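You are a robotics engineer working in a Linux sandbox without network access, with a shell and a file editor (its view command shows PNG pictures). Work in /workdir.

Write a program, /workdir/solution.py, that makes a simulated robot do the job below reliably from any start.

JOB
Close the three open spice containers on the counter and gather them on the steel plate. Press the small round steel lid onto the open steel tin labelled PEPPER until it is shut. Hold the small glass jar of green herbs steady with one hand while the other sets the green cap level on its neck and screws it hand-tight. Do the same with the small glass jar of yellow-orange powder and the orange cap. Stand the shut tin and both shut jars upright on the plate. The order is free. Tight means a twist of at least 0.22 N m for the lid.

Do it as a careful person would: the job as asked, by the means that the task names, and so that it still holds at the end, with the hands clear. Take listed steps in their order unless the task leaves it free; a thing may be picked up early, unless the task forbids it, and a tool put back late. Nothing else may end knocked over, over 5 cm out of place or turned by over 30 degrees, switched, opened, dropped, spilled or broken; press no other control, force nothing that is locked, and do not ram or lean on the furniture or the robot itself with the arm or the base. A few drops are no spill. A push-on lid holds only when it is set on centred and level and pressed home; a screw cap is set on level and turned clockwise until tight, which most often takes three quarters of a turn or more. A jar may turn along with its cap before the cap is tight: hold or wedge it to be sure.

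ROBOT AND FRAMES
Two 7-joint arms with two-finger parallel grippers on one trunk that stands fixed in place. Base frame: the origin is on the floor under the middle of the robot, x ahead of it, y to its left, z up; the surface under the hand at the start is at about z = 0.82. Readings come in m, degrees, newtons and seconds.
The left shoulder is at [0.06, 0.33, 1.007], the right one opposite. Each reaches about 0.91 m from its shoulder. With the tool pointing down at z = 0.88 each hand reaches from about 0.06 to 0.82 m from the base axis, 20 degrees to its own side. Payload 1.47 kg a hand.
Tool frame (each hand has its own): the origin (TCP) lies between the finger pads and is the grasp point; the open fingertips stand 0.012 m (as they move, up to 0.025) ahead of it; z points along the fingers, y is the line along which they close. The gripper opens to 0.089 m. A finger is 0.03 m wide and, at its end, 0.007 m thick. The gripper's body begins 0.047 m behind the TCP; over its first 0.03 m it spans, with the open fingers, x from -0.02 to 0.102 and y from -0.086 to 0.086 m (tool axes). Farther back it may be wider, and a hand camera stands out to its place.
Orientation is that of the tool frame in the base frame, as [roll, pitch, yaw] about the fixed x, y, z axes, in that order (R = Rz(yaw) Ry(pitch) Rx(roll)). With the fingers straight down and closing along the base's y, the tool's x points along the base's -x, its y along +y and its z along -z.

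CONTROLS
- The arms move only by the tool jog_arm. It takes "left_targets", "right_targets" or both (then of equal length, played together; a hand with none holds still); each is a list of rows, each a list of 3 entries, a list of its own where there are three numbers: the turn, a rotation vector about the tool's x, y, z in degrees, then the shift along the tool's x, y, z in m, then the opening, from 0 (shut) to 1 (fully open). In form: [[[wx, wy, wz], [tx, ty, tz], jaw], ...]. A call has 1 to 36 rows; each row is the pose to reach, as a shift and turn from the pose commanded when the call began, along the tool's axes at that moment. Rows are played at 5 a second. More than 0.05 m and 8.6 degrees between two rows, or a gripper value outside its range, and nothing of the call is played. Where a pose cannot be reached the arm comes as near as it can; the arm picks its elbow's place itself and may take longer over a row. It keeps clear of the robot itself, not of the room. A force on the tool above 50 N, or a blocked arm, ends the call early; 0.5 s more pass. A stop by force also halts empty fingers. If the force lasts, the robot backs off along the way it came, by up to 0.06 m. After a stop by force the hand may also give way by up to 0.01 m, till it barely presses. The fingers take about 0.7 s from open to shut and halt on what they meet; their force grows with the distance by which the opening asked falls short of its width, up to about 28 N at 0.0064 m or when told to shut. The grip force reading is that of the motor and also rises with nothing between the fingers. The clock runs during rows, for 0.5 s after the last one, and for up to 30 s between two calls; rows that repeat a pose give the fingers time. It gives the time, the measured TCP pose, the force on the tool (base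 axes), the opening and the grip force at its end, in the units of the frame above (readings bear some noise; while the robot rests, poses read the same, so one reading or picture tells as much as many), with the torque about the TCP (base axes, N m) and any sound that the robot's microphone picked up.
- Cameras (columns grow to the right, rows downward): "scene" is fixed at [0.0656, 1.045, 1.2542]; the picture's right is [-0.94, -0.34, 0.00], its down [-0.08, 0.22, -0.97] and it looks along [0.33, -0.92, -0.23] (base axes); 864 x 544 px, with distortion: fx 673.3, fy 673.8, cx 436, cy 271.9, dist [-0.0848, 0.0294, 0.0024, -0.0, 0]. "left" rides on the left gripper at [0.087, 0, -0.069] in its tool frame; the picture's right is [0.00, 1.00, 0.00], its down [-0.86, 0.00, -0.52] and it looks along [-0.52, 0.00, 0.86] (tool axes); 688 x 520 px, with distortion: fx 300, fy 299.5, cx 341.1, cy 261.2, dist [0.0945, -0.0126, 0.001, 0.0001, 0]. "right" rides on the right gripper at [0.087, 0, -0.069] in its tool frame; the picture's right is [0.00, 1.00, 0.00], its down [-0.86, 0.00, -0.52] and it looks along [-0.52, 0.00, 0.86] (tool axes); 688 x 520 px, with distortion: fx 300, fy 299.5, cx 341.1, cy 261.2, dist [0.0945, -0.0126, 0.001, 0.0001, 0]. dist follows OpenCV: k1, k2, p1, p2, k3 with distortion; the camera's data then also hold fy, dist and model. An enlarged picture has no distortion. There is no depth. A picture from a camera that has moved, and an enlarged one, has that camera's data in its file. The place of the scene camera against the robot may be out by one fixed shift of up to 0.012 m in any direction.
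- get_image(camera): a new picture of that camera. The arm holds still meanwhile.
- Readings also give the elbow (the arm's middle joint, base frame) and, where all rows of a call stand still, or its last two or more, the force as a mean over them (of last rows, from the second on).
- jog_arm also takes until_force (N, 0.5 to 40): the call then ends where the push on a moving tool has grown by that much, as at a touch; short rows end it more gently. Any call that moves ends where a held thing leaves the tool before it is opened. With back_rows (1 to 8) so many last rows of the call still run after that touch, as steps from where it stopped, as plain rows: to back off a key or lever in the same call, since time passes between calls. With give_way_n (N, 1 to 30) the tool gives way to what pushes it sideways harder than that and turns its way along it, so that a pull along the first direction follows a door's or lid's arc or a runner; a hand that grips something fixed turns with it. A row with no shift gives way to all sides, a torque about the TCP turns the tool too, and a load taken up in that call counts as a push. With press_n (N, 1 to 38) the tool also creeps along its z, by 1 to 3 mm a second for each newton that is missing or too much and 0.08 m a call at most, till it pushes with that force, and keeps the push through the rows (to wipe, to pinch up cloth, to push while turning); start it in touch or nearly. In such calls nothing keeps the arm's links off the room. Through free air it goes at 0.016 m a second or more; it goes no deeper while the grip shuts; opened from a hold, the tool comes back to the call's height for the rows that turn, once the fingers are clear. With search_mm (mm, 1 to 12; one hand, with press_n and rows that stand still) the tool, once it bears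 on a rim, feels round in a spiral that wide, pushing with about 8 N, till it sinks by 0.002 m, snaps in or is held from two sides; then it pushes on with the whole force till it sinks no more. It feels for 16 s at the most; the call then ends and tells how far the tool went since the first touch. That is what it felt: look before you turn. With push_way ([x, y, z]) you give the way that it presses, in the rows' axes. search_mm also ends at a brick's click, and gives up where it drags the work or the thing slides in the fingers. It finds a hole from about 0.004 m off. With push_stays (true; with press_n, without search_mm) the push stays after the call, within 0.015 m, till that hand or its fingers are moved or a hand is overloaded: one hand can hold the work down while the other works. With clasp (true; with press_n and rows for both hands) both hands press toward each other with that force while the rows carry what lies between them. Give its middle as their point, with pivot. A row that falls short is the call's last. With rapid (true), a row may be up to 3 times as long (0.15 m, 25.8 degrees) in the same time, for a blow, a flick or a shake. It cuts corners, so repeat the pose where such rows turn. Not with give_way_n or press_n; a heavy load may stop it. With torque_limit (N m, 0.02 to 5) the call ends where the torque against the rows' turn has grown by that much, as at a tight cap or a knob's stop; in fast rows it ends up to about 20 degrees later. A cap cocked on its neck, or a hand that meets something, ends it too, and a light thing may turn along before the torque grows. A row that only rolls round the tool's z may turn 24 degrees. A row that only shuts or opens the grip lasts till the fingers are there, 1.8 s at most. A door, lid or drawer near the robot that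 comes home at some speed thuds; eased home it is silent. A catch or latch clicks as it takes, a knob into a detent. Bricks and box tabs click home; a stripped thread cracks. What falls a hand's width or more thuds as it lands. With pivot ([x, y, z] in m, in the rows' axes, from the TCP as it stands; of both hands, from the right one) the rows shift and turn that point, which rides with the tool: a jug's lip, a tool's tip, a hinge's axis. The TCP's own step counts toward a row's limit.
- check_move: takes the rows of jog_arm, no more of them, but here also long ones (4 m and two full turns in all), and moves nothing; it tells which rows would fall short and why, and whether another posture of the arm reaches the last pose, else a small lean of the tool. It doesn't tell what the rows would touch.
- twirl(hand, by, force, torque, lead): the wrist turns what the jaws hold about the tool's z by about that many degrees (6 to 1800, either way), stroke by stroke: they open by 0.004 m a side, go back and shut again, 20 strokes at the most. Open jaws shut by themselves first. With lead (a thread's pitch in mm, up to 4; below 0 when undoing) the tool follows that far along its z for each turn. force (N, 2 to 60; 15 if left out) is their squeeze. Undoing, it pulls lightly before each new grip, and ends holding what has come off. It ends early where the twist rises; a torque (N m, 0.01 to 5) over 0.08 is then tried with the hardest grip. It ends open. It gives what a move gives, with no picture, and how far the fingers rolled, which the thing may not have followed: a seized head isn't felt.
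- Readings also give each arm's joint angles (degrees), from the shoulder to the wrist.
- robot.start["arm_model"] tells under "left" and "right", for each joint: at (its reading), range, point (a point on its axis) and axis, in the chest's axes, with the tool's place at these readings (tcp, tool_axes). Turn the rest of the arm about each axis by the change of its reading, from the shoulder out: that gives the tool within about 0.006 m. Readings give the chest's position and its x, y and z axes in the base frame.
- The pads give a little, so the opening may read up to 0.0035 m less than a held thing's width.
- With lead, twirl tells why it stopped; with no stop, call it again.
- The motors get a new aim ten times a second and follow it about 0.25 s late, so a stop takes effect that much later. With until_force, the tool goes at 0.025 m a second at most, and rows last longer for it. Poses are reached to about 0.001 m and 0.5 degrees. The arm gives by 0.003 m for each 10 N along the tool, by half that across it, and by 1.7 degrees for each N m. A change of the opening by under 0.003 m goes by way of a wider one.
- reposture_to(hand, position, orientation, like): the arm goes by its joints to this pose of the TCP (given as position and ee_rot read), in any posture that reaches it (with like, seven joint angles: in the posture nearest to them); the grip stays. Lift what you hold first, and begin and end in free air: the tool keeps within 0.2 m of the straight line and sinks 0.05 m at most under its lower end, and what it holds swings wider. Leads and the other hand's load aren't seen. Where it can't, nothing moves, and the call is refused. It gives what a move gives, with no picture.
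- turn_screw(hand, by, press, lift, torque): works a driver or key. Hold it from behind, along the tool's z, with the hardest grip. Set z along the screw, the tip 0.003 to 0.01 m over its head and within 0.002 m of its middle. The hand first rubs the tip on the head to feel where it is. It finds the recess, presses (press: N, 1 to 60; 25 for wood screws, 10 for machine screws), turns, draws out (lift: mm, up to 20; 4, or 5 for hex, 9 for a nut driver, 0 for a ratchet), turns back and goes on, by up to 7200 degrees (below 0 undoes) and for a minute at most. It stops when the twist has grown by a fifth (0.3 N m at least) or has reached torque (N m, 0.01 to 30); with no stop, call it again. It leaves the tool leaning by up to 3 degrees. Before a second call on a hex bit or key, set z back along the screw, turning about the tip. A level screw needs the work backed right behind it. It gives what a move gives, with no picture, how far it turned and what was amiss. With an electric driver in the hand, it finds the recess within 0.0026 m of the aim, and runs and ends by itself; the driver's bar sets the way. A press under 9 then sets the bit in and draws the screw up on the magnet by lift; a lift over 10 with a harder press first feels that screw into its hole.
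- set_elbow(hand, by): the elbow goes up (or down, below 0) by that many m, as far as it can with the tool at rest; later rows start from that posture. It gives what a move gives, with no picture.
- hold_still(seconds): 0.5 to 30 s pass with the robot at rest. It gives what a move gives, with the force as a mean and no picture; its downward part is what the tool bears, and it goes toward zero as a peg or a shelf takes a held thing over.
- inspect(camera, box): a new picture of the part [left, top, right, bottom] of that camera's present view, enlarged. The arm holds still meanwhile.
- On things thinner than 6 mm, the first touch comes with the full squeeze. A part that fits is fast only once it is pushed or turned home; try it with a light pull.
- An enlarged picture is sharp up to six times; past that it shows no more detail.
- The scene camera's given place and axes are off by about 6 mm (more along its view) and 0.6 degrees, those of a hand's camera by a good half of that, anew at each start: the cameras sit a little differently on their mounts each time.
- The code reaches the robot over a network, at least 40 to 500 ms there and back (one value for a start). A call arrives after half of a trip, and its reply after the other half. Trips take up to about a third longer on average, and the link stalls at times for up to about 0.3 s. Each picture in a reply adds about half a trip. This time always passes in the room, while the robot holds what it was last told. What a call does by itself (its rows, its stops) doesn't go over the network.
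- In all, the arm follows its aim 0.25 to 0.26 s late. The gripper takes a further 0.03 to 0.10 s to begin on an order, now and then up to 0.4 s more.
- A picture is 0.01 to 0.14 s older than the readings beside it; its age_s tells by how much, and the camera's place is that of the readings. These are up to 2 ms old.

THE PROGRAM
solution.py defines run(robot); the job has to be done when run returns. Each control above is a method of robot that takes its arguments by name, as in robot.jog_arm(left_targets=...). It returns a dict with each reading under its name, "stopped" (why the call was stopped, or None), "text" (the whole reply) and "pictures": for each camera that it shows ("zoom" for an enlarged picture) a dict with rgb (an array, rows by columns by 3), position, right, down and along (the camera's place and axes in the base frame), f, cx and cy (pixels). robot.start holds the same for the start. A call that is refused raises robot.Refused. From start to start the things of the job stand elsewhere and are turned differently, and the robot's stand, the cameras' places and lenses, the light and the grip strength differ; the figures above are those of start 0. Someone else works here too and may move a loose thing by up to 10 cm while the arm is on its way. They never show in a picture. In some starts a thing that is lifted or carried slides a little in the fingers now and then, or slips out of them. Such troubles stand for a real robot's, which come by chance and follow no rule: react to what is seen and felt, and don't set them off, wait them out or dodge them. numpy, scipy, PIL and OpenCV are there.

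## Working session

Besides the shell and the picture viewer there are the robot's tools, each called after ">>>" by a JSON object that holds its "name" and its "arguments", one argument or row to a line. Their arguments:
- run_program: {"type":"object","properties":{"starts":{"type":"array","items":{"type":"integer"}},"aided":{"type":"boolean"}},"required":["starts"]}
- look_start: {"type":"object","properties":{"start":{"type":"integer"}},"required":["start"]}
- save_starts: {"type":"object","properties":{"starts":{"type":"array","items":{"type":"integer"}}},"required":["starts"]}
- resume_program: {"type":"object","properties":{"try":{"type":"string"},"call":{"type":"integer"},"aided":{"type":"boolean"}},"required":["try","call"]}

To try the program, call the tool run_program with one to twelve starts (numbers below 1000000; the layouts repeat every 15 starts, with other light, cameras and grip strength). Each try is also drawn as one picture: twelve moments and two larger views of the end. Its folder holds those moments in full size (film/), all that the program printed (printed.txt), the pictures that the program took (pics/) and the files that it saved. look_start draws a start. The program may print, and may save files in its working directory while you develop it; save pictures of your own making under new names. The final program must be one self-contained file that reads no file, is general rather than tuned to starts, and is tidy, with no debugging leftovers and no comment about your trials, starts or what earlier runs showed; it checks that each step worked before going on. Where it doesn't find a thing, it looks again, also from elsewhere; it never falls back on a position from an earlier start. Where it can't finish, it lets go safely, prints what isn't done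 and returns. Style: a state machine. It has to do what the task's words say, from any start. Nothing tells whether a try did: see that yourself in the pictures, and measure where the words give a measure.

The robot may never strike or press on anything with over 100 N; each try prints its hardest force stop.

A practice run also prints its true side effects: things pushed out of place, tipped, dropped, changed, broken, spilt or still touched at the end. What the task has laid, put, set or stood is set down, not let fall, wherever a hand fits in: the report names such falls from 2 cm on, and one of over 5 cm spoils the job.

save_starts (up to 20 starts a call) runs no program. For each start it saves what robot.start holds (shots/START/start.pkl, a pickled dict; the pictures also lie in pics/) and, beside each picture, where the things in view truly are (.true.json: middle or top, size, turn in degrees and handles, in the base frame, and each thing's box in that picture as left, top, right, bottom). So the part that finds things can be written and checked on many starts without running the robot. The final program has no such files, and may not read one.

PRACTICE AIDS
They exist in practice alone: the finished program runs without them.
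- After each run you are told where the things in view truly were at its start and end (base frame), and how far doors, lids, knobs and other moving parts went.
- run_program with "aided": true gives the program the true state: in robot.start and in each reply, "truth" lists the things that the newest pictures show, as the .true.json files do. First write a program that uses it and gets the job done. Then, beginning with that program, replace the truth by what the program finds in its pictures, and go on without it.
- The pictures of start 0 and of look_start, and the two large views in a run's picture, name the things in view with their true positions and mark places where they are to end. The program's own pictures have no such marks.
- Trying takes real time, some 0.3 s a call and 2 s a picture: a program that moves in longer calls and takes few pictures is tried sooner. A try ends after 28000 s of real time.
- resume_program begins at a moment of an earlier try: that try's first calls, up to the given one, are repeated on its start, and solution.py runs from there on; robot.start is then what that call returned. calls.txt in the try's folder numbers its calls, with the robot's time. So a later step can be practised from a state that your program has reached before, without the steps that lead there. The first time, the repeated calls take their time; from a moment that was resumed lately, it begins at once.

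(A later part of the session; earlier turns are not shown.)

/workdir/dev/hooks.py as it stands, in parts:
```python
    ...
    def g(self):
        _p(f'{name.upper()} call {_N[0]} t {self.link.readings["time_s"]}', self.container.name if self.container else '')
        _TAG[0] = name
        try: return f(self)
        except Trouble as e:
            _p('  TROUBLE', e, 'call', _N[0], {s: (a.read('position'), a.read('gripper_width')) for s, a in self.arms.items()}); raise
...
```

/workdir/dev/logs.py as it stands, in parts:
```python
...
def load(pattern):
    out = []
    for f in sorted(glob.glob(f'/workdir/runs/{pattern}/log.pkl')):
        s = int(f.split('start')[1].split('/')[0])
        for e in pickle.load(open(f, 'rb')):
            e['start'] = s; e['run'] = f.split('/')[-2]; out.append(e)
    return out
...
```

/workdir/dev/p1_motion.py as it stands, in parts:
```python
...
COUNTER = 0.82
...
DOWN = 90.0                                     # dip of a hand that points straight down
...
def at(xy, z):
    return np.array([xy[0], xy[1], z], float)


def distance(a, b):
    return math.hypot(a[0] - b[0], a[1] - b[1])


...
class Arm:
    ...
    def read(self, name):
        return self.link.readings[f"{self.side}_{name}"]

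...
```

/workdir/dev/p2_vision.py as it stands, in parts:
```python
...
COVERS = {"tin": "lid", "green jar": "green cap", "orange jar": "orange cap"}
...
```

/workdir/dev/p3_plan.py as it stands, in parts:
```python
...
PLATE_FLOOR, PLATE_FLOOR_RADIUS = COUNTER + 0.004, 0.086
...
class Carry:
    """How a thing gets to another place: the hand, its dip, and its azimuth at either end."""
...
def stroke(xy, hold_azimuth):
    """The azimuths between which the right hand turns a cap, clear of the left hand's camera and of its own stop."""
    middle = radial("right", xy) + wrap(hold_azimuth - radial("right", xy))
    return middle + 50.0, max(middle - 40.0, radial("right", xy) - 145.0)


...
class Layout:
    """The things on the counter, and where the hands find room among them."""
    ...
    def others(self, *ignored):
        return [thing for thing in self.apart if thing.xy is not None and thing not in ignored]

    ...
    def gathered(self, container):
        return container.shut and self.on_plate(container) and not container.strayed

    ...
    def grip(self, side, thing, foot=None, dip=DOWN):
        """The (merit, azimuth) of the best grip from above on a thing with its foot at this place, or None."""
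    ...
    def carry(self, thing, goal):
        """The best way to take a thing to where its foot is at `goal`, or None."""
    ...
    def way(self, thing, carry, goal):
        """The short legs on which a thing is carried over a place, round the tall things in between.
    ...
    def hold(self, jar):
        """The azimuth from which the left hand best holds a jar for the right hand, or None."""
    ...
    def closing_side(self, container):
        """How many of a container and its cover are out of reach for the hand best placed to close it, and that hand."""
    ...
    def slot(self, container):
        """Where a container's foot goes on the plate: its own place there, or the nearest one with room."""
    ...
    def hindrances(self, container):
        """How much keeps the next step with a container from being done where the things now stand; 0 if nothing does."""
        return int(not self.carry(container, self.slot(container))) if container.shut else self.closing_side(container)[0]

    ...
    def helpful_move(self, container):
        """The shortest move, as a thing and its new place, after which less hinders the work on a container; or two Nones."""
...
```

```bash
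cd /workdir/dev; sed -n 1,330p p4_job.py
```

```text
# ---------------------------------------------------------------- the job

VANTAGES = ((0.46, 0.19, 1.20, 0.0), (0.46, 0.38, 1.18, -10.0), (0.54, 0.13, 1.12, -15.0), (0.36, 0.15, 1.22, 20.0))
PARKING = (0.36, 0.50, 1.15, 15.0)              # x, y, z and azimuth of the left hand; the right one mirrors them
SURVEY_DIP = 65.0
CAMERA = np.array([0.087, 0.0, -0.069])
CAMERA_AXES = np.array([[0.0, 1.0, 0.0], [-0.8564, 0.0, -0.5163], [-0.5163, 0.0, 0.8564]]).T
LEAST_LIKENESS = 0.36
HOOK_DIP = 82.0
THREAD_PITCH = 0.004
TIGHT, TIGHT_ENOUGH = 0.33, 0.25                # twist aimed for, and the least that will do where the grip slips first
MOST_SETBACKS, MOST_TROUBLES = 12, 24           # with one container, and in all


class State(Enum):
    SURVEY = auto()
    CALIBRATE = auto()
    CHOOSE = auto()
    MAKE_ROOM = auto()
    TAKE_OFF = auto()
    TURN_OVER = auto()
    GAUGE = auto()
    SIGHT = auto()
    FETCH = auto()
    SET_LID = auto()
    PRESS = auto()
    HOLD = auto()
    SET_CAP = auto()
    SCREW = auto()
    GATHER = auto()
    REVIEW = auto()
    RECOVER = auto()
    DONE = auto()


class Job:
    """The state machine. Each state is the method of its name, which gives the next state or raises Trouble."""

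    def __init__(self, robot):
        self.link = Link(robot)
        self.arms = {side: Arm(self.link, side) for side in SHOULDER}
        self.layout = Layout()
        self.containers = [self.layout[name] for name in COVERS]
        self.first_views = [WideView(robot.start["pictures"][side]) for side in SHOULDER]
        self.container = self.cover = None      # the ones being worked on
        self.worker = None                      # the arm that fits them together
        self.work_azimuth = None                # of that hand when it sets the cover on
        self.hold_azimuth = None                # of the left hand when it holds a jar
        self.troubles = 0

    def run(self):
        state = State.SURVEY
        while state is not State.DONE:
            try:
                state = getattr(self, state.name.lower())()
            except Trouble as trouble:
                print(f"{state.name}: {trouble}")
                self.troubles += 1
                if self.container:
                    self.container.setbacks += 1
                state = State.RECOVER if self.troubles <= MOST_TROUBLES + 2 else State.DONE
        self.report()

    def report(self):
        for container in self.containers:
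            if not container.shut:
                print(f"Not done: the {container.name} is not shut.")
            if not self.layout.on_plate(container):
                print(f"Not done: the {container.name} is not on the plate.")

    # ------------------------------------------------------------ states

    def survey(self):
        """Find every thing in wide views, from more places if one doesn't show."""
        views, self.first_views = self.first_views, []
        for vantage in VANTAGES:
            for arm in self.arms.values():
                self.stand_by(arm, vantage, SURVEY_DIP)
            views += [self.wide_view(arm) for arm in self.arms.values()]
            if self.identify(views):
                break
        for thing in self.layout.apart:
            if thing.xy is None:
                raise Trouble(f"cannot see the {thing.name}")
        if self.layout.area is None:
            places = [thing.xy for thing in self.layout.apart]
            self.layout.area = np.min(places, 0), np.max(places, 0)
        return State.CALIBRATE

    def calibrate(self):
        """Learn how each hand's camera sits, from two looks at one thing with the hand turned in between."""
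        for side, arm in self.arms.items():
            if arm.mount is not None:
                continue
            thing = min(map(self.layout.cover_for, self.containers), key=lambda cover: distance(cover.xy, SHOULDER[side]))
            self.make_way(arm)
            shots = []
            for roll in (60.0, -60.0):
                self.locate(arm, thing, radial(side, thing.xy) + roll)
                shots.append((self.close_picture(arm, thing), arm.axes, thing.xy))
            mount = np.zeros(3)
            for _ in range(2):
                (first, first_rise, _), (second, second_rise, _) = (
                    fit_resting(View(picture, axes @ mount), thing.shape, at(xy, thing.floor)) for picture, axes, xy in shots)
                mount[:2] += np.linalg.solve((shots[0][1] - shots[1][1])[:2, :2], second - first)
                mount[2] += (first_rise + second_rise) / 2
            if np.abs(mount[:2]).max() > 0.011:
                raise Trouble(f"the {thing.name} moved between two looks")
            arm.mount = mount
        return State.CHOOSE

    def choose(self):
        """Pick the next step. A container that gives trouble waits till the others have had their turn."""
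        pending = [container for container in self.containers
                   if not self.layout.gathered(container) and container.setbacks < MOST_SETBACKS]
        if not pending:
            self.container = None
            return State.REVIEW
        self.container = container = min(pending, key=lambda thing: (thing.setbacks // 4, thing is not self.container))
        self.cover = cover = self.layout.cover_for(container)
        for thing in (container, cover):
            if thing.lost:
                raise Trouble(f"cannot see the {thing.name}")
        if not container.cover and cover.floor > PLATE_FLOOR:
            return State.TAKE_OFF
        if self.layout.hindrances(container):
            return State.MAKE_ROOM
        if container.shut:
            return State.GATHER
        if cover.upturned or cover.lying is not None:
            return State.TURN_OVER
        self.worker = self.arms[self.layout.closing_side(container)[1]]
        self.make_way(self.worker)
        if container.name == "tin":
            return State.PRESS if container.cover else State.GAUGE
        return State.SIGHT

    def make_room(self):
        """Move the container, its cover or a thing in the way, so that the work on the container becomes possible."""
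        thing, place = self.layout.helpful_move(self.container)
        if thing is None:
            raise Trouble(f"there is no room to work on the {self.container.name}")
        self.shift(thing, at(place, COUNTER))
        self.container.setbacks += 1
        return State.CHOOSE

    def take_off(self):
        """Put a cover that lies loose on top of its container back on the counter."""
        for place in self.layout.free_places(self.cover):
            if self.layout.carry(self.cover, at(place, COUNTER)):
                self.shift(self.cover, at(place, COUNTER))
                return State.SURVEY
        raise Trouble(f"neither hand can take the {self.cover.name} off")

    def turn_over(self):
        """Right a cover that lies on its side or upside down, by quarter turns at a place with room for them."""
        cover, (side, place) = self.cover, self.layout.tipping_place(self.cover)
        if side is None:
            raise Trouble(f"there is no room to turn the {cover.name} over")
        arm = self.arms[side]
        self.make_way(arm)
        self.approach(arm, cover)
        self.pick(arm, cover)
        self.transport(arm, place, radial(side, place))
        self.set_down(arm, at(place, COUNTER))
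        if cover.upturned:
            self.quarter_turn(arm, cover, flat=True)
        self.quarter_turn(arm, cover, flat=False)
        cover.upturned, cover.lying = False, None
        arm.fly(at(place, TRAVEL_HEIGHT), arm.azimuth)
        return State.SURVEY

    def gauge(self):
        """Measure the tin from close by, and feel how its flat sides stand."""
        tin, arm = self.container, self.worker
        self.approach(arm, tin)
        self.reach_down(arm, at(tin.xy, tin.floor + tin.shape.grip))
        self.work_azimuth = self.feel_flats(arm, tin)
        return State.FETCH

    def sight(self):
        """Measure the jar from close by, and settle from which side it will be held."""
        jar, arm = self.container, self.worker
        arm.set_opening(jar.opening)
        self.locate(arm, jar, stroke(jar.xy, self.layout.hold(jar))[0])
        self.hold_azimuth = self.layout.hold(jar)
        if self.hold_azimuth is None:
            return State.CHOOSE
        self.work_azimuth = stroke(jar.xy, self.hold_azimuth)[0]
        if not jar.cover:
            return State.FETCH
        self.reach_down(arm, at(jar.xy, jar.face[1] + jar.cover.shape.grip + 0.003), self.work_azimuth)
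        return State.HOLD

    def fetch(self):
        """Pick up the container's lid or cap, if it lies the right way up, and take it over the container."""
        container, cover, arm = self.container, self.cover, self.worker
        self.approach(arm, cover)
        if cover.upturned or cover.lying is not None:
            return State.CHOOSE
        self.pick(arm, cover)
        self.transport(arm, container.xy, self.work_azimuth)
        return State.SET_LID if container.name == "tin" else State.HOLD

    def set_lid(self):
        """Set the lid on the tin, flat side to flat side. It is a close fit: its back edge is hooked over the rim and
        drawn snug, and then it is levelled; where it jams, it is twisted a little for the next try."""
        tin, arm, flats = self.container, self.worker, self.work_azimuth

        def position(middle, back_edge, azimuth, dip):
            return at(middle, back_edge + tin.radius * math.cos(math.radians(dip))) - tool_axes(azimuth, dip) @ arm.load_foot

        middle, draw = tin.xy - 0.008 * heading(flats), 0.012
        hooked = position(middle, tin.top, flats, HOOK_DIP)
        arm.go(hooked + 0.012 * UP, dip=HOOK_DIP, step=0.02, rest=1)
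        if not arm.lower(hooked[2] - 0.02, force=2.0, step=0.002):
            raise Trouble("the lid did not meet the tin")
        back_edge = tin.top + arm.aim[2] - hooked[2] + 0.0025
        for azimuth in flats + np.array([0.0, 0.0, 2.5, -2.5, 5.0, -5.0]):
            middle = middle + draw * heading(azimuth)
            arm.move(position(middle, back_edge, azimuth, HOOK_DIP), azimuth, HOOK_DIP, step=0.002, turn=3.0)
            level = position(middle + 0.002 * heading(azimuth), back_edge, azimuth, DOWN)
            arm.move(level, dip=DOWN, turn=1.0, until_force=3.0)
            on = arm.dip > DOWN - 1.5 and arm.lower(level[2] - 0.014, force=3.0, step=0.002) and arm.aim[2] < level[2] - 0.0035
            self.check_load(arm)
            middle, draw = arm.load_place[:2], 0.002
            if on:
                tin.cover, tin.xy, arm.load = self.cover, middle, None
                arm.set_opening(FULL_OPENING)
                return State.PRESS
        raise Trouble("the lid does not go onto the tin")

    def press(self):
        """Press the lid home with the fingertips."""
        tin, arm = self.container, self.worker
        self.approach(arm, tin)
        arm.set_opening(0.027)
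        home = tin.top + tip_length(0.027)
        arm.go(at(tin.xy, arm.aim[2]))
        arm.go(at(tin.xy, home + 0.015))
        if not arm.lower(home - 0.004, step=0.002):
            raise Trouble("the fingertips did not meet the lid")
        for force in (20.0, 30.0):
            if not self.link.heard("snap"):
                arm.move(press_n=force, rest=6)
        tin.shut = self.link.heard("snap") or arm.position[2] < home + 0.003
        if not tin.shut:
            tin.lose_cover()
            raise Trouble("the lid did not go home")
        arm.rise()
        return State.CHOOSE

    def hold(self):
        """Take hold of the jar from the side with the left hand, while the right one waits just over it."""
        jar, holder, azimuth = self.container, self.arms["left"], self.hold_azimuth
        holder.set_opening(FULL_OPENING)
        holder.repose(hold_position(jar.xy, azimuth, HOLD_RUN + 0.03) + 0.12 * UP, azimuth, HOLD_DIP, level_posture(jar.xy))
        self.check_place(holder, jar, 0.025)
        holder.go(hold_position(jar.xy, azimuth, HOLD_RUN), step=0.02, until_force=6.0)
        holder.go(hold_position(jar.xy, azimuth), step=0.02, until_force=4.0)
        if not jar.fills(holder.set_opening(0.0)):
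            raise Trouble(f"the left hand has no hold of the {jar.name}")
        return State.SCREW if jar.cover else State.SET_CAP

    def set_cap(self):
        """Set the cap level on the held jar's neck, feeling for the fit if it lands on the rim."""
        jar, cap, arm = self.container, self.cover, self.worker
        self.check_load(arm)
        seated = at(jar.xy, jar.floor + cap.shape.seat + 0.003) - arm.aim_axes @ arm.load_foot
        arm.go(seated + 0.024 * UP, rest=1)
        on = arm.lower(seated[2] - 0.012, force=2.5, step=0.002)
        if on and arm.position[2] > seated[2] + 0.003:
            rim = arm.position[2]
            on = "sank" in (arm.move(press_n=8.0, search_mm=5.0, rest=3)["stopped"] or "") or arm.position[2] < rim - 0.007
        self.check_load(arm)
        if not on:
            raise Trouble(f"the {cap.name} did not go onto the {jar.name}")
        jar.cover, cap.turned, arm.load = cap, 0.0, None
        return State.SCREW

    def screw(self):
        """Turn the cap clockwise, stroke by stroke, until both wrists feel it tight."""
        jar, cap, arm = self.container, self.cover, self.worker
        first, last = stroke(jar.xy, self.hold_azimuth)
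        lowest = jar.face[1] + cap.shape.grip
        position, twists, tight = at(jar.xy, lowest + 0.0025), [0.0], False
        while not tight:
            arm.set_opening(jar.opening)
            arm.go(position, first, rest=1)
            azimuth, idle, fresh = first, self.twist(), cap.turned == 0.0
            if not cap.fills(arm.set_opening(0.0)) or cap.turned > 600.0:
                jar.lose_cover()
                raise Trouble(f"the {cap.name} is not on its thread")
            while not tight and azimuth > (last - 10.0 if twists[-1] > 0.1 else last):
                step = 4.0 if twists[-1] > 0.08 else min(12.0, max(azimuth - last, 4.0))
                azimuth, cap.turned = azimuth - step, cap.turned + step
                position[2] = max(position[2] - THREAD_PITCH * step / 360.0, lowest)
                arm.move(position, azimuth, turn=12.0, rest=2)
                twists.append(self.twist() - idle)
                tight = min(twists[-2:]) > TIGHT or (len(twists) > 6 and min(np.median(twists[-6:]), *twists[-2:]) > TIGHT_ENOUGH)
            if tight and fresh:
                arm.move(azimuth=first + 4.0)
                jar.cover, arm.load = None, cap
                raise Trouble(f"the {cap.name} binds at once, as if it sat askew")
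        jar.shut = True
        arm.set_opening(jar.opening)
        self.withdraw()
        return State.CHOOSE

    def gather(self):
        """Stand the shut container on the plate."""
        self.look_at_plate()
        self.shift(self.container, self.layout.slot(self.container))
        return State.SURVEY

    def review(self):
        """Look at the plate and at each container on it, and take the hands away."""
        gathered = [container for container in self.containers if self.layout.gathered(container)]
        self.look_at_plate()
        for container in gathered:
            if not self.layout.gathered(container):
                raise Trouble(f"the {container.name} is not on the plate's floor")
        self.stand_by(self.arms["left"], PARKING)
        return State.DONE

    def recover(self):
        """Put down what is carried, let go, get the hands clear, and begin again from what can be seen."""
        for arm in self.arms.values():
```

```bash
cd /workdir/dev; sed -n 330,600p p4_job.py; cat hooks.py; cat tr.sh
```

```text
        for arm in self.arms.values():
            arm.resync()
            if arm.load and arm.set_opening(0.0) < 0.01:
                arm.load.strayed = True
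                self.let_go(arm)
        self.withdraw()
        for arm in self.arms.values():
            if arm.load:
                self.put_aside(arm)
        for arm in self.arms.values():
            self.stand_by(arm, PARKING)
        return State.SURVEY if self.troubles <= MOST_TROUBLES else State.DONE

    # ------------------------------------------------------------ looking and feeling

    def shift_of(self, arm):
        return 0.0 if arm.mount is None else arm.axes @ arm.mount

    def wide_view(self, arm):
        return WideView(self.link.call("get_image", camera=arm.side)["pictures"][arm.side], self.shift_of(arm))

    def identify(self, views):
        """Update the places of the things from wide views; tells whether all that should show do.

        A thing that doesn't show is taken to be where it was, until a close look has missed it there.
        """
        found, complete = [], True
        for thing in self.layout.apart:
            options = [(score, xy, floor, True) for score, xy, floor in self.layout.sightings(thing, views, found)]
            if thing.xy is not None:
                options.append((LEAST_LIKENESS + 0.09, thing.xy, thing.floor, thing.floor == PLATE_FLOOR))
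            options = [(score - thing.doubt(xy), xy, *more) for score, xy, *more in options]
            score, xy, floor, seen = max(options, key=lambda option: option[0], default=(0.0, None, None, False))
            thing.lost = score < LEAST_LIKENESS
            complete = complete and seen and not thing.lost
            if not thing.lost:
                self.layout.place(thing, xy, floor)
                found.append(thing)
        return complete

    def zoom(self, arm, point, half):
        """An enlarged picture of what lies within about `half` of a point."""
        local = CAMERA_AXES.T @ (arm.axes.T @ (point - arm.position) - CAMERA)
        middle = np.array([343.0, 260.0]) + 300.0 * local[:2] / local[2]
        span = 300.0 * half / local[2] * np.array([1.32, 1.0])
        box = np.clip([middle - span, middle + span], 0, (688, 520)).astype(int)
        return self.link.call("inspect", camera=arm.side, box=box.ravel().tolist())["pictures"]["zoom"]

    def close_picture(self, arm, thing):
        return self.zoom(arm, at(thing.xy, thing.top), 1.5 * thing.radius + 0.013)

    def locate(self, arm, thing, azimuth, dip=DOWN):
        """Measure a thing's place from close by; gives the view."""
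        for _ in range(3):
            arm.fly(look_position(thing, thing.xy, azimuth, dip), azimuth, dip)
            view, expected = View(self.close_picture(arm, thing), self.shift_of(arm)), thing.xy
            if not self.layout.measure(thing, view):
                break
            if distance(thing.xy, expected) < 0.012:
                return view
        thing.misses.append(thing.xy)
        raise Trouble(f"the {thing.name} is not where it was seen")

    def look_at_plate(self):
        """Measure the places of the plate and of the containers on it."""
        plate, arm = self.layout["plate"], self.arms["left"]
        self.make_way(arm)
        view = self.locate(arm, plate, radial("left", plate.xy), LEANING)
        for container in self.containers:
            if container.floor == PLATE_FLOOR and not self.layout.measure(container, view):
                container.misses.append(container.xy)
                raise Trouble(f"the {container.name} is not where it was put")

    def check_place(self, arm, thing, tolerance):
        """See with the camera of a hand that has come near a thing that it has stayed in its place."""
        name, foot = thing.face
        if all(distance(xy, thing.xy) > tolerance for _, xy in candidates([self.wide_view(arm)], name, foot)[:2]):
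            raise Trouble(f"the {thing.name} is not where it was seen")

    def check_load(self, arm):
        if not arm.load.fills(arm.read("gripper_width")):
            raise Trouble(f"the {arm.load.name} has slipped")

    def feel_flats(self, arm, thing):
        """Gauge the width of the tin or lid between the fingers from five sides; gives the azimuth at which it is least."""
        azimuths, widths = arm.azimuth + FACET * np.linspace(0.4, -0.4, 5), []
        for azimuth in azimuths:
            arm.go(azimuth=azimuth, rest=1)
            widths.append(arm.set_opening(0.0))
            arm.set_opening(thing.opening)
            if not thing.fills(widths[-1]):
                thing.misses.append(thing.xy)
                raise Trouble(f"the {thing.name} is not between the fingers")
        guesses = azimuths.mean() + FACET * np.linspace(-0.5, 0.5, 121)[:, None]
        to_corner = FACET / 2 - np.abs(nearest_flats(guesses, azimuths) - azimuths)
        return guesses[np.std(widths - 2 * thing.radius * np.cos(np.radians(to_corner)), axis=1).argmin(), 0]

    def twist(self):
        """The twist between the two hands about the vertical."""
        return (self.arms["right"].read("ft_torque")[2] - self.arms["left"].read("ft_torque")[2]) / 2

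    # ------------------------------------------------------------ handling

    def stand_by(self, arm, pose, dip=DOWN):
        """Bring an empty hand to a pose high over its own side, in the arm's usual posture."""
        x, y, z, azimuth = np.array(pose) * (1.0, OUTWARD[arm.side], 1.0, OUTWARD[arm.side])
        if np.linalg.norm(arm.aim - (x, y, z)) > 0.01:
            if arm.aim[2] < TRAVEL_HEIGHT + 0.04:
                arm.move(at(arm.aim, TRAVEL_HEIGHT + 0.05))
            arm.opening = FULL_OPENING
            arm.repose(np.array([x, y, z]), azimuth, dip, upright_posture(arm.side, (x, y)))
            arm.set_opening(FULL_OPENING)

    def make_way(self, arm):
        self.stand_by(self.arms["left" if arm.side == "right" else "right"], PARKING)

    def withdraw(self):
        """Open the hands that carry nothing and take them away, a level one backward first. A cover is only lifted a little."""
        for arm in reversed(self.arms.values()):
            if arm.dip < 45.0:
                arm.set_opening(FULL_OPENING)
                arm.move(arm.aim - HOLD_RUN * arm.aim_axes[:, 2], step=0.02)
                arm.move(arm.aim - 0.03 * arm.aim_axes[:, 2] + 0.12 * UP)
                self.stand_by(arm, PARKING)
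            elif not arm.load:
                arm.set_opening(max(arm.opening, arm.read("gripper_width") + 0.016))
                arm.move(at(arm.aim, max(arm.aim[2], TRAVEL_HEIGHT)), step=0.03)
            elif arm.load not in self.containers:
                arm.move(arm.aim + 0.025 * UP, step=0.01)

    def grip_azimuth(self, arm, thing, dip=DOWN):
        grip = self.layout.grip(arm.side, thing, dip=dip)
        if not grip:
            raise Trouble(f"there is no room for the hand at the {thing.name}")
        return grip[1]

    def approach(self, arm, thing, dip=DOWN):
        """Look at a thing from close by, with the hand opened and turned to grip it."""
        arm.set_opening(thing.opening)
        self.locate(arm, thing, self.grip_azimuth(arm, thing, dip), dip)

    def reach_down(self, arm, position, azimuth=None):
        """Take the open hand over a place and down to it; a touch on the way is trouble."""
        arm.go(at(position, arm.aim[2]), azimuth)
        if arm.aim[2] > COUNTER + 0.14:
            arm.go(at(position, COUNTER + 0.14))
        arm.go(position, step=0.005, until_force=4.0)

    def pick(self, arm, thing):
        """Grip the thing that a hand has approached."""
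        foot = at(thing.xy, thing.floor)
        self.reach_down(arm, foot + thing.shape.grip * UP, None if thing.lying is None else self.grip_azimuth(arm, thing))
        if thing.name == "lid":
            arm.go(azimuth=self.feel_flats(arm, thing), rest=1)
        if not thing.fills(arm.set_opening(0.0)):
            raise Trouble(f"the {thing.name} is not between the fingers")
        arm.load, arm.load_foot = thing, arm.axes.T @ (foot - arm.position) * (1.0, 0.0, 1.0)

    def carry_to(self, arm, position, azimuth=None, **options):
        arm.go(position, azimuth, step=0.02, **options)
        self.check_load(arm)

    def transport(self, arm, xy, azimuth):
        """Take what a hand grips over a place, as low as the way allows.

        It may slide in the fingers, and must not be dragged then. So over the bare counter it goes in rising hops, with a dip
        in between that tells whether it hangs lower than it did; and a container that is lifted higher stops at a touch.
        """
        thing, hopped = arm.load, False
        for pose, lift in self.layout.way(thing, Carry(arm.side, arm.dip, arm.azimuth, arm.unwound(xy, azimuth)), xy):
            lowest, highest = self.layout.floor_at(arm.aim) + thing.shape.grip + np.array(HOP)
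            if (hopped or not lift) and arm.aim[2] > lowest and arm.lower(lowest, force=3.0):
                raise Trouble(f"the {thing.name} has slid down in the fingers")
            first, last = [COUNTER + thing.shape.grip + lift] * 2 if lift else (lowest, highest)
            if arm.aim[2] < first - 0.001:
                self.carry_to(arm, at(arm.aim, first))
            guard = {"until_force": 3.5} if lift and thing in self.containers else {}
            self.carry_to(arm, at(pose, last), pose[2], **guard)
            hopped = not lift

    def shift(self, thing, foot):
        """Carry a thing to where its foot is at this place."""
        carry = self.layout.carry(thing, foot)
        if not carry:
            raise Trouble(f"neither hand can carry the {thing.name}")
        arm = self.arms[carry.side]
        self.make_way(arm)
        self.approach(arm, thing, carry.dip)
        self.pick(arm, thing)
        self.transport(arm, foot, carry.last)
        if foot[2] == PLATE_FLOOR:
            self.check_place(arm, self.layout["plate"], 0.011)
        self.set_down(arm, foot)
        arm.rise()

    def set_down(self, arm, foot):
        """Lower what a hand carries until it stands, and let go of it."""
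        position = foot - arm.aim_axes @ arm.load_foot
        arm.go(at(position, arm.aim[2]), step=0.02)
        touched = arm.lower(position[2] - 0.014, force=3.0, step=0.003)
        self.check_load(arm)
        if not touched or arm.position[2] > position[2] + 0.022:
            raise Trouble(f"the {arm.load.name} found no footing")
        arm.load.strayed = False
        self.let_go(arm)

    def let_go(self, arm):
        thing, xy = arm.load, arm.load_place[:2]
        thing.xy, thing.floor, arm.load = xy, self.layout.floor_at(xy), None
        if thing.lying is not None:
            thing.lying = arm.azimuth
        arm.set_opening(thing.opening)

    def put_aside(self, arm):
        """Set what a hand carries down on a free part of the counter, or else where it is. It may hang lower than it did.

        A cover that comes to rest at its container's height is fitted after all, and has brought the container along.
        """
        thing, dip = arm.load, DOWN if arm.dip > (DOWN + LEANING) / 2 else LEANING
        thing.xy, thing.floor, thing.strayed = arm.load_place[:2], COUNTER, True
        stays = self.layout.is_free(thing, thing.xy, 0.004) and self.layout.grip(arm.side, thing, dip=dip)
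        for xy in [] if stays else self.layout.free_places(thing):
            grip = self.layout.grip(arm.side, thing, at(xy, COUNTER), dip)
            if grip:
                for pose, lift in self.layout.way(thing, Carry(arm.side, dip, arm.azimuth, arm.unwound(xy, grip[1])), xy):
                    arm.move(at(arm.aim, max(arm.aim[2], COUNTER + thing.shape.grip + lift + 0.04)), step=0.02)
                    arm.move(at(pose, arm.aim[2]), pose[2], dip, step=0.02)
                break
        arm.lower(COUNTER + thing.shape.grip - 0.014, force=3.0)
        for container in self.containers:
            if self.layout.cover_for(container) is thing and abs(arm.load_place[2] - COUNTER - thing.shape.seat) < 0.01:
                container.cover, arm.load = thing, container
        self.let_go(arm)
        arm.move(at(arm.aim, TRAVEL_HEIGHT), step=0.03)

    def quarter_turn(self, arm, cover, flat):
        """Tip the cover between the open fingers backward by a quarter turn: from flat onto its side, or from its side flat."""
        heights, tips = (cover.shape.height / 2, 0.98 * cover.radius), tip_length(2 * cover.radius)
        before, after = heights if flat else heights[::-1]
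        middle = np.array([0.006, 0.0, tips] if flat else [-0.008, 0.0, tips - 0.004])
        steep, shallow = TIPPING_DIPS

        def position(height, dip):
            return at(cover.xy, COUNTER + height) - tool_axes(arm.azimuth, dip) @ middle

        arm.go(position(0.06, arm.dip))
        arm.go(position(0.06, steep), dip=steep)
        arm.go(position(before, steep), step=0.004, until_force=4.0)
        if not cover.fills(arm.set_opening(0.0)):
            raise Trouble(f"the {cover.name} is not between the fingers")
        arm.go(position(0.06, steep), step=0.01)
        arm.go(position(0.06, shallow), dip=shallow)
        arm.lower(position(after - 0.006, shallow)[2], force=2.5, step=0.002)
        arm.set_opening(cover.opening)


def run(robot):
    Job(robot).run()


# ================================================================ DEV HOOKS
import pickle as _pickle, time as _time, traceback as _tb
MOST_TROUBLES = 7
_LOG = []; _TRUTH = [None]
_NAMES = {'lid': 'pepper tin lid', 'tin': 'pepper tin', 'plate': 'steel dinner plate', 'cap': 'lid', 'jar': 'spice jar'}
def _true(name, near):
    T = [t for t in (_TRUTH[0] or []) if t['name'] == _NAMES[name.split()[-1]]]
    return min(T, key=lambda t: np.linalg.norm(np.array(t['centre'])[:len(near)] - near)) if T else None
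_call = Link.call
_N = [0]; _F = open('trace.txt', 'w'); _TAG = ['']; _JOB = [None]
def _p(*a): print(*a, file=_F, flush=True)
def _call2(self, control, **kw):
    r = _call(self, control, **kw); _N[0] += 1
    if r.get('truth'): _TRUTH[0] = r['truth']
    extra = [l[:200] for l in r['text'].split('\n') if l.startswith(('heard', 'the left tool went', 'the right tool went'))]
    if r.get('stopped') or extra:
        s = 'left' if 'left_targets' in kw or kw.get('hand') == 'left' else 'right'
        _p('     call', _N[0], s[0], r.get(s + '_position'), 'F', r.get(s + '_force'), 'w', r.get(s + '_gripper_width'),
           (r.get('stopped') or '').replace('the force on the tool changed by as much as was asked', 'touch').split('; the commanded')[0][:120], extra or '')
    for k, pic in r.get('pictures', {}).items():
        _LOG.append(dict(n=_N[0], key=k, side=kw.get('camera'), pic=pic, truth=r.get('truth'), tag=_TAG[0], mount=_JOB[0].arms[kw.get('camera') or 'left'].mount,
                         known={t.name: (t.xy, t.floor, t.face) for t in _JOB[0].layout.apart},
                         readings={k: v for k, v in self.readings.items() if k not in ('pictures', 'arm_model', 'truth', 'text')}))
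    return r
Link.call = _call2
def _wrap_state(name):
    f = getattr(Job, name)
    def g(self):
        _p(f'{name.upper()} call {_N[0]} t {self.link.readings["time_s"]}', self.container.name if self.container else '')
        _TAG[0] = name
        try: return f(self)
        except Trouble as e:
            _p('  TROUBLE', e, 'call', _N[0], {s: (a.read('position'), a.read('gripper_width')) for s, a in self.arms.items()}); raise
    setattr(Job, name, g)
for _s in State:
    if _s is not State.DONE: _wrap_state(_s.name.lower())
_fit = fit_resting; _fitc = fit_cover; _LAST = [None]
def fit_resting(*a, **k):
    _LAST[0] = _fit(*a, **k); return _LAST[0]
def fit_cover(*a, **k):
    _LAST[0] = _fitc(*a, **k); return _LAST[0]
_measure = Layout.measure
def _measure2(self, thing, view):
    before, face = thing.xy, thing.face
    ok = _measure(self, thing, view)
    xy, rise, shown, *more = _LAST[0]; t = _true(thing.name, xy)
    _LOG[-1].setdefault('measured', []).append((thing.name, face, before)); _LOG[-1]['tag'] = 'locate ' + _LOG[-1]['measured'][0][0]
    _p(f'   measure call {_N[0]} {_LOG[-1]["side"][0]} {thing.name}/{face[0]} xy {xy.round(4)} moved {distance(xy, before) * 1000:.1f} rise {rise * 1000:.1f} shown {shown:.2f}' + ' REJECTED' * (not ok), more if any(more) else '',
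       t and f'ERR {((xy - t["centre"][:2]) * 1000).round(1)} z {t["centre"][2]} tilt {t.get("tilt")} yaw {t.get("yaw")}' or '')
    return ok
Layout.measure = _measure2
_flats = Job.feel_flats
def _flats2(self, arm, thing):
    v = _flats(self, arm, thing); t = _true(thing.name, thing.xy)
    _p(f'   flats {thing.name} {v:.1f}', t and f'ERR {(v - t["yaw"]) % 30 - 15:.1f}' or ''); return v
Job.feel_flats = _flats2
_cp = Job.check_place; _cands = candidates; _LASTC = [None]
def candidates(*a, **k):
    _LASTC[0] = _cands(*a, **k); return _LASTC[0]
def _cp2(self, arm, thing, tol):
    tag = _TAG[0]; _TAG[0] = 'over ' + thing.name
    try: _cp(self, arm, thing, tol)
    finally: _TAG[0] = tag; _p('   place check', thing.name, *[f'{distance(xy, thing.xy) * 1000:.0f}/{s:.2f}' for s, xy in _LASTC[0][:3]])
Job.check_place = _cp2
_way = Layout.way
def _way2(self, thing, carry, goal):
    t = _time.process_time(); legs = _way(self, thing, carry, goal)
    _p(f'   way {thing.name} {carry.side[0]} dip {carry.dip:.0f} az {carry.first:.0f}>{carry.last:.0f} lifts', *[f'{l * 1000:.0f}' for _, l in legs], f'({_time.process_time() - t:.1f}s)'); return legs
Layout.way = _way2
_twist = Job.twist
def _twist2(self):
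    v = _twist(self); a = self.arms['right']
    _F.write(f'[{a.azimuth:.0f} {v:.2f}] '); return v
Job.twist = _twist2
_wd = Job.withdraw
def _wd2(self):
    _p(''); _wd(self)
Job.withdraw = _wd2
_ident = Job.identify
def _ident2(self, views):
    m = _ident(self, views); _p('   identify', {t.name: None if t.xy is None else t.xy.round(3).tolist() + [t.floor] * bool(t.floor != COUNTER) + ['LOST'] * bool(t.lost) for t in self.layout.apart}, m); return m
Job.identify = _ident2
def _main(job): job.run()
def run(robot):
    job = _JOB[0] = Job(robot)
    try: _main(job)
    except Exception: _p(_tb.format_exc()); print(_tb.format_exc()[-600:])
    _p('END t', job.link.readings['time_s'], 'calls', _N[0], 'troubles', job.troubles, {s: a.mount for s, a in job.arms.items()})
    print('troubles', job.troubles)
    for e in _LOG: e['pic'] = {k: (cv2.imencode('.jpg', v, [cv2.IMWRITE_JPEG_QUALITY, 96, cv2.IMWRITE_JPEG_SAMPLING_FACTOR, 0x111111])[1] if k == 'rgb' else v) for k, v in e['pic'].items()}
    _pickle.dump(_LOG, open('log.pkl', 'wb'))
#!/bin/bash
# compact trace: tr.sh run start [from-regex] [lines]
f=/workdir/runs/$1_start$2/trace.txt
awk -v p="${3:-.}" '$0~p{f=1} f' $f | grep -v '^CALIBRATE\|^CHOOSE\|^$\|^\[' | sed -e "s/'//g" -e 's/stopped in row [0-9]* ([a-z]* hand): //' -e 's/the force on the tool changed.*got/touch/' -e 's/0\.\([0-9]\)/.\1/g' -e 's/green/g/g; s/orange/o/g' | head -${4:-60} | cut -c1-${5:-190}
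```

```bash
cd /workdir/dev; cat t_plan.py; echo ------; cat t_cover.py; echo -----; cat t_rev.py; echo -----; cat logs.py; echo ----; cat x5_head.py; cat plans1.py; cat mkx5.py; nproc
```

```text
import time, sys, itertools
exec(''.join(open(f).read() for f in ('p1_motion.py', 'p2_vision.py', 'p2b_survey.py', 'p3_plan.py')))
import pickle
L = pickle.load(open('layouts.pkl', 'rb'))
def play(P, order=tuple(COVERS)):
    W = Layout()
    for n, xy in P.items(): W[n].xy = np.array(xy, float)
    pl = [t.xy for t in W.others()]; W.area = np.min(pl, 0), np.max(pl, 0)
    out = []; c = None
    for step in range(14):
        pending = [W[n] for n in order if not W.gathered(W[n])]
        if not pending: return True, out
        c = c if c in pending else pending[0]
        if W.hindrances(c):
            t, xy = W.helpful_move(c)
            if t is None: return False, out + ['stuck ' + c.name]
            k = W.carry(t, at(xy, COUNTER)); via = W.route(t, k, at(xy, COUNTER))
            out.append(f'MOVE {t.name} {distance(t.xy, xy):.2f} {k.side[0]}{k.dip:.0f} {"HIGH" if via is None else ""}'); t.xy = xy; t.floor = COUNTER
        elif not c.shut:
            g = W.grip(W.closing_side(c)[1], W[COVERS[c.name]])
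            out.append(f'{c.name[0]} {g[0]*1000:.0f}'); c.cover = W[COVERS[c.name]]; c.shut = True
        else:
            s = W.slot(c); k = W.carry(c, s); via = W.route(c, k, s)
            out.append(f'{k.side[0]}{k.dip:.0f} ' + ('HIGH' if via is None else f'+{distance(c.xy, via) + distance(via, s) - distance(c.xy, s):.2f}')); c.xy = s[:2]; c.floor = PLATE_FLOOR
    return False, out
if __name__ == '__main__':
    for order in (itertools.permutations(COVERS) if len(sys.argv) > 1 else [tuple(COVERS)]):
        print(order)
        for s in L:
            t0 = time.time(); ok, out = play(L[s], order)
            if len(sys.argv) == 1 or not ok or 'HIGH' in ' '.join(out): print(s, ok, round(time.time() - t0, 1), ' | '.join(out))
------
from logs import *
import collections, time
exec(open('p1_motion.py').read() + open('p2_vision.py').read() + open('p2b_survey.py').read())
rng = np.random.default_rng(0); G = collections.defaultdict(list)
for pat in ('015_start?', '019_*', '020_*'):
  for e in load(pat):
    tag = e['tag'].split(' / ')[0]; kind, _, name = tag.partition(' ')
    if kind not in ('locate', 'lying', 'upturned') or name not in COVERS.values() or e['key'] != 'zoom': continue
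    r = e['readings']; s = e['side']; R = Rotation.from_euler('xyz', r[s+'_ee_rot'], degrees=True).as_matrix()
    v = View(pic(e), 0.0 if e.get('mount') is None else R @ e['mount'])
    T = [t for t in e['truth'] if t['name'] == ('pepper tin lid' if name == 'lid' else 'lid')]
    t = min(T, key=lambda t: np.linalg.norm(v.project(np.array(t['centre'])) - np.array(v.rgb.shape[1::-1]) / 2))
    c = np.array(t['centre']); t0 = time.time()
    xy, rise, shown, lying, up = fit_cover(v, SHAPES[name], at(c[:2] + rng.uniform(-.01, .01, 2), .82))
    dt = time.time() - t0; tilt = round(t['tilt'] / 90) * 90
    g = groove_depth(v, SHAPES[name], at(xy, .82)); s0 = fit_resting(v, SHAPES[name], at(c, .82))[2]
    G[name, tilt].append((g, s0, shown, distance(xy, c) * 1000 if e.get('mount') is not None else 0, rise * 1000, 0 if lying is None else (lying - t['yaw']) % 180 - 90, dt))
    if (tilt == 90) != (lying is not None) or (tilt == 180) != up: print('WRONG', e['run'], e['n'], name, tilt, lying, up, g, shown)
for k, v in sorted(G.items()):
    v = np.array(v); print(k, len(v), ' '.join(f'{n} {a:.2f}..{b:.2f}' for n, a, b in zip('groove flat shown err rise ax dt'.split(), v.min(0), v.max(0))))
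-----
from logs import *
import sys
src = open('p1_motion.py').read() + open('p2_vision.py').read() + open('p2b_survey.py').read()
if len(sys.argv) > 1: src = src.replace('max(0.8, 0.0002 * scale)', sys.argv[1])
exec(src)
L = load('021_*')
res = {}
for s in sorted({e['start'] for e in L}):
    es = [e for e in L if e['start'] == s and e['tag'] == 'locate plate']
    final = es[-1]['known']
    for e in es:
        v = View(pic(e), Rotation.from_euler('xyz', e['readings'][e['side'] + '_ee_rot'], degrees=True).as_matrix() @ e['mount'])
        for n in COVERS:
            if final[n][1] < .822: continue
            there = e['known'][n][1] > .822
            name, foot = final[n][2]
            xy, rise, shown = fit_resting(v, SHAPES[name], at(final[n][0], foot), on_jar=name == 'orange cap')
            res.setdefault((n, there), []).append((round(shown, 2), round(rise * 1000)))
for k, v in res.items(): print(k, [(float(a), b) for a, b in sorted(v)])
-----
import pickle, glob, json, os, numpy as np, cv2
from data import sheet
def load(pattern):
    out = []
    for f in sorted(glob.glob(f'/workdir/runs/{pattern}/log.pkl')):
        s = int(f.split('start')[1].split('/')[0])
        for e in pickle.load(open(f, 'rb')):
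            e['start'] = s; e['run'] = f.split('/')[-2]; out.append(e)
    return out
def pic(e):
    p = dict(e['pic']); p['rgb'] = cv2.imdecode(p['rgb'], 1); return p
----


# ---- fault injection (dev only)
MOST_TROUBLES = 10
def _slip(job, arm):
    w, o = arm.read('gripper_width'), arm.opening
    arm.opening = min(w + 0.008, FULL_OPENING); _play(arm, [(arm.aim, arm.aim_axes)])
    arm.opening = o; _play(arm, [(arm.aim, arm.aim_axes)])
    _p('  ** SLIP', arm.load.name, 'at', arm.position, 'w', w, '->', arm.read('gripper_width'), 'call', _N[0])
def _held(name): return lambda job, arm, to: arm.load is not None and arm.load.name == name and arm.opening == 0.0
def _foot(arm): return arm.load_place[2]
def low(name):
    return lambda job, arm, to: _held(name)(job, arm, to) and COUNTER + .008 < _foot(arm) < COUNTER + .05 and distance(to, arm.aim) > .015
def high(name):
    return lambda job, arm, to: _held(name)(job, arm, to) and _foot(arm) > COUNTER + .12 and distance(arm.aim, job.container.xy) < .08
def over(name):
    return lambda job, arm, to: (_held(name)(job, arm, to) and distance(arm.load_place, job.container.xy) < .012
                                 and job.container.top < _foot(arm) < job.container.top + .022 and to[2] < arm.aim[2] - .005)
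def rim(name, d):
    return lambda job, arm, to: (_held(name)(job, arm, to) and _foot(arm) > COUNTER + .03 and distance(to, arm.aim) > .005
                                 and distance(arm.load_place, job.layout['plate'].xy) < d)
def nudge(state, container, name, d, angle, loaded=None):
    def when(job, arm, to):
        if name == 'plate' and to is not None: return False
        return _STATE[0] == state and job.container is not None and job.container.name == container and (loaded is None or (arm.load is not None) == loaded)
    def act(job, arm):
        t = job.layout[name]
        for a in range(angle, angle + 360, 30):
            xy = t.xy + d * heading(a)
            if name == 'plate' or (job.layout.is_free(t, xy, .01) and job.layout.outside(xy) < .02): break
        job.layout.place(t, xy, t.floor); _p('  ** NUDGE', name, 'believed at', xy.round(3), 'call', _N[0])
    return when, act
_STATE = ['']; _PENDING = []
def _wrap_state2(name):
    f = getattr(Job, name)
    def g(self):
        _STATE[0] = name
        if name in ('hold', 'gauge', 'fetch', 'press'):
            for fault in list(_PENDING):
                if isinstance(fault, tuple) and fault[0](self, self.worker, self.worker.aim): _PENDING.remove(fault); fault[1](self, None)
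        return f(self)
    setattr(Job, name, g)
for _s in State:
    if _s is not State.DONE: _wrap_state2(_s.name.lower())
_lap = Job.look_at_plate
def _lap2(self):
    _lap(self)
    for fault in list(_PENDING):
        if isinstance(fault, tuple) and fault[0](self, self.arms['left'], None): _PENDING.remove(fault); fault[1](self, None)
Job.look_at_plate = _lap2
_play = Arm.play
def _play2(self, poses, **options):
    for fault in list(_PENDING):
        when, act = fault if isinstance(fault, tuple) else (fault, _slip)
        if _STATE[0] != 'recover' and when(_JOB[0], self, poses[-1][0]):
            _PENDING.remove(fault); act(_JOB[0], self); break
    return _play(self, poses, **options)
Arm.play = _play2
def _main(job):
    key = min(_KEYS, key=lambda s: np.linalg.norm(np.array(_KEYS[s]) - job.link.readings['left_position']))
    _PENDING.extend(_PLANS[key]); _p('PLAN', key)
    job.run(); _p('UNUSED', len(_PENDING))
_PLANS = {
 100: [low('lid'), low('green cap'), low('orange jar')],
 101: [high('lid'), low('green jar'), over('orange cap')],
 102: [over('lid'), high('green cap'), rim('orange jar', .17)],
 103: [rim('tin', .19), over('green cap'), rim('orange jar', .125)],
 104: [rim('tin', .13), rim('green jar', .17), high('orange cap')],
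 105: [rim('tin', .10), rim('green jar', .125), low('orange cap')],
 106: [low('tin'), rim('green jar', .10), rim('orange jar', .085)],
 107: [nudge('gauge', 'tin', 'tin', .06, 0), nudge('hold', 'green jar', 'green jar', .07, 30), nudge('fetch', 'orange jar', 'orange cap', .09, 90)],
 108: [nudge('fetch', 'tin', 'lid', .09, 180), nudge('gather', 'green jar', 'plate', .04, 90), nudge('hold', 'orange jar', 'orange jar', .03, 200)],
 109: [nudge('gather', 'tin', 'plate', .07, 0), nudge('gather', 'green jar', 'green jar', .08, 100), rim('orange jar', .14)],
}
_KEYS = {s: _KEYS[s] for s in _PLANS}
import pickle, sys
keys = {s: list(pickle.load(open(f'/workdir/shots/{s}/start.pkl', 'rb'))['left_position']) for s in range(100, 120)}
open('/workdir/solution.py', 'a').write(open('/workdir/dev/x5_head.py').read() + f'_KEYS = {keys}\n' + open(sys.argv[1]).read())
2
```

```bash
cd /workdir/dev; cat > t_plan.py <<'EOF'
import time, sys, itertools
exec(''.join(open(f).read() for f in ('p1_motion.py', 'p2_vision.py', 'p2b_survey.py', 'p3_plan.py')))
import pickle
L = pickle.load(open('layouts.pkl', 'rb'))
def fmt(W, t, k, goal):
    t0 = time.process_time(); legs = W.way(t, k, goal); dt = time.process_time() - t0
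    pts = [t.xy] + [p[:2] for p, _ in legs]; ln = sum(distance(a, b) for a, b in zip(pts, pts[1:]))
    return f'{k.side[0]}{k.dip:.0f} {ln:.2f}+{ln - distance(t.xy, goal):.2f} [' + ' '.join(f'{l*1000:.0f}' for _, l in legs) + ']' + (f' {dt:.1f}s' if dt > .5 else '')
def play(P, order=tuple(COVERS)):
    W = Layout()
    for n, xy in P.items(): W[n].xy = np.array(xy, float)
    pl = [t.xy for t in W.others()]; W.area = np.min(pl, 0), np.max(pl, 0)
    out = []; c = None
    for step in range(14):
        pending = [W[n] for n in order if not W.gathered(W[n])]
        if not pending: return True, out
        c = c if c in pending else pending[0]
        if W.hindrances(c):
            t, xy = W.helpful_move(c)
            if t is None: return False, out + ['stuck ' + c.name]
            k = W.carry(t, at(xy, COUNTER))
            out.append(f'MOVE {t.name} ' + fmt(W, t, k, at(xy, COUNTER))); t.xy = xy; t.floor = COUNTER
        elif not c.shut:
            side = W.closing_side(c)[1]; cov = W[COVERS[c.name]]; g = W.grip(side, cov)
            az = W.grip(side, c)[1] if c.name == 'tin' else stroke(c.xy, W.hold(c))[0]
            out.append(f'{cov.name} ' + fmt(W, cov, Carry(side, DOWN, g[1], az), c.xy)); c.cover = cov; c.shut = True
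        else:
            s = W.slot(c); k = W.carry(c, s)
            out.append(f'{c.name} ' + fmt(W, c, k, s)); c.xy = s[:2]; c.floor = PLATE_FLOOR
    return False, out
if __name__ == '__main__':
    for s in L:
        t0 = time.time(); ok, out = play(L[s])
        print(s, ok, round(time.time() - t0, 1)); [print('    ', o) for o in out]
EOF
python t_plan.py
```

```text
0 True 0.8
     lid l90 0.17+-0.00 [0 46 89 89 89]
     tin l68 0.27+0.00 [0 20 24 0 32 34 34 34 34]
     green cap r90 0.12+0.00 [34 0 42 114 114]
     green jar l68 0.32+0.02 [0 0 0 34 34 34 34 34 17 0]
     orange cap r90 0.18+0.00 [0 0 62 114 114]
     orange jar r68 0.37+0.00 [0 0 0 0 0 0 34 34 39]
1 True 0.7
     lid l90 0.19+0.00 [0 89 89 89]
     tin l90 0.23+0.00 [0 32 34 34 34 34]
     green cap r90 0.15+0.00 [0 12 114 114 114]
     green jar l90 0.31+0.00 [0 0 0 0 34 34 34 34 0]
     orange cap r90 0.17+0.00 [0 0 62 114 114]
     orange jar r90 0.41+0.00 [0 0 0 0 0 0 0 34 34 34]
2 True 4.3
     lid l90 0.22+0.00 [0 0 46 89 89 89]
     tin l90 0.26+0.00 [0 32 34 34 34 34 34]
     green cap r90 0.11+0.00 [111 114 114]
     green jar l68 0.27+0.00 [0 0 0 34 34 34 34 0]
     MOVE orange jar r90 0.10+-0.00 [0 0 0]
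     orange cap r90 0.22+0.00 [0 0 0 62 114 114]
     orange jar r90 0.45+0.00 [0 0 0 0 0 0 0 0 34 34 34]
3 True 0.6
     lid l90 0.11+-0.00 [0 89 89 89]
     tin l90 0.18+0.00 [0 34 34 34 34]
     green cap r90 0.12+0.00 [0 111 114 114]
     green jar l68 0.20+0.00 [0 0 34 34 34 0]
     orange cap r90 0.16+0.00 [0 62 114 114 114]
     orange jar r68 0.39+0.00 [0 0 0 0 0 0 34 34 34]
4 True 0.7
     lid l90 0.14+0.00 [0 89 89 89]
     tin l90 0.18+0.00 [0 34 34 34]
     green cap r90 0.09+0.00 [114 114]
     green jar l90 0.27+0.00 [0 0 0 34 34 34 34 0]
     orange cap r90 0.26+0.00 [0 0 0 111 114 114]
     orange jar r68 0.50+0.00 [0 0 0 0 0 0 0 0 0 34 34 39]
5 True 2.4
     lid l90 0.14+0.00 [0 89 89 89]
     tin l68 0.24+0.00 [0 0 0 34 34 34]
     green cap r90 0.10+0.00 [114 114 114]
     green jar l68 0.27+0.00 [0 0 0 34 34 34 34 0]
     MOVE orange jar r90 0.06+0.00 [0 0]
     orange cap r90 0.11+0.00 [111 114 114]
     orange jar r68 0.35+0.00 [0 0 0 0 0 0 34 34 39]
6 True 0.7
     lid l90 0.18+0.00 [0 46 89 89 89]
     tin l90 0.25+0.00 [0 0 34 34 34 34 34]
     green cap r90 0.13+0.00 [62 114 114]
     green jar l68 0.23+0.00 [0 0 34 34 34 34 0]
     orange cap r90 0.10+0.00 [114 114 114]
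     orange jar r90 0.34+0.00 [0 0 0 0 0 34 34 34]
7 True 0.6
     lid l90 0.12+-0.00 [0 89 89 89]
     tin l90 0.27+0.00 [0 0 0 34 34 34 34]
     green cap r90 0.14+0.00 [0 62 114 114]
     green jar l68 0.24+0.00 [0 0 34 34 34 0]
     orange cap r90 0.16+0.00 [0 111 114 114]
     orange jar r90 0.40+0.00 [0 0 0 0 0 0 0 34 34 34]
8 True 1.9
     lid l90 0.13+0.00 [0 89 89 89]
     tin l90 0.17+0.00 [0 34 34 34 34]
     green cap r90 0.16+0.00 [11 0 114 114 114]
     green jar l68 0.36+0.04 [0 0 0 0 34 34 34 34 34 0]
     MOVE orange jar r90 0.05+-0.00 [0 0]
     orange cap r90 0.12+0.00 [0 111 114 114]
     orange jar r90 0.35+0.00 [0 0 0 0 0 34 34 34]
9 True 0.7
     lid l90 0.16+0.00 [0 87 89 89 89]
     tin l90 0.25+0.00 [0 0 34 34 34 34 34]
     green cap r90 0.12+0.00 [111 114 114]
     green jar l68 0.25+0.00 [0 0 34 34 34 34 0]
     orange cap r90 0.16+0.00 [0 111 114 114]
     orange jar r90 0.40+0.00 [0 0 0 0 0 0 34 34 34]
10 True 0.7
     lid l90 0.15+0.00 [87 89 89 89]
     tin l90 0.18+0.00 [0 34 34 34 34]
     green cap r90 0.10+0.00 [114 114 114]
     green jar l68 0.23+0.00 [0 0 34 34 34 34 0]
     orange cap r90 0.20+0.00 [0 0 114 114 114]
     orange jar r68 0.43+0.00 [0 0 0 0 0 0 0 34 34 34]
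11 True 1.8
     lid l90 0.36+0.01 [0 0 0 0 32 32 89 89 89]
     tin r68 0.30+0.00 [0 32 34 34 34 34 34]
     green cap r90 0.16+0.00 [0 0 42 114 114]
     green jar l68 0.34+0.02 [0 0 0 34 34 34 34 34 0]
     MOVE orange jar r90 0.05+0.00 [0]
     orange cap r90 0.16+0.00 [0 111 114 114]
     orange jar r68 0.39+0.00 [0 0 0 0 0 0 34 34 39]
12 True 1.0
     lid l90 0.13+0.00 [0 89 89 89]
     tin l90 0.22+0.00 [0 0 34 34 34 34]
     MOVE green jar r90 0.01+0.00 [0]
     green cap r90 0.13+0.00 [0 62 114 114]
     green jar l68 0.20+0.00 [0 0 34 34 34 0]
     orange cap r90 0.12+0.00 [0 42 114 114]
     orange jar r90 0.26+0.00 [0 0 0 0 34 34 34]
13 True 0.8
     lid l90 0.27+0.00 [0 34 34 89 89 89]
     tin l90 0.23+0.00 [0 34 34 34 34 0 0 34]
     green cap r90 0.12+0.00 [0 12 114 114]
     green jar l90 0.33+0.00 [0 0 0 0 34 34 34 34 0]
     orange cap r90 0.19+0.00 [0 0 12 114 114]
     orange jar l90 0.50+-0.00 [0 0 0 0 0 0 0 0 0 34 34 34]
14 True 0.7
     lid l90 0.11+0.00 [89 89 89]
     tin l90 0.16+0.00 [0 34 34 34 34]
     green cap r90 0.10+-0.00 [114 114 114]
     green jar l90 0.26+0.00 [0 0 34 34 34 34 0 0]
     orange cap r90 0.10+0.00 [114 114 114]
     orange jar l90 0.30+0.00 [0 0 0 0 0 34 34 34]
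```

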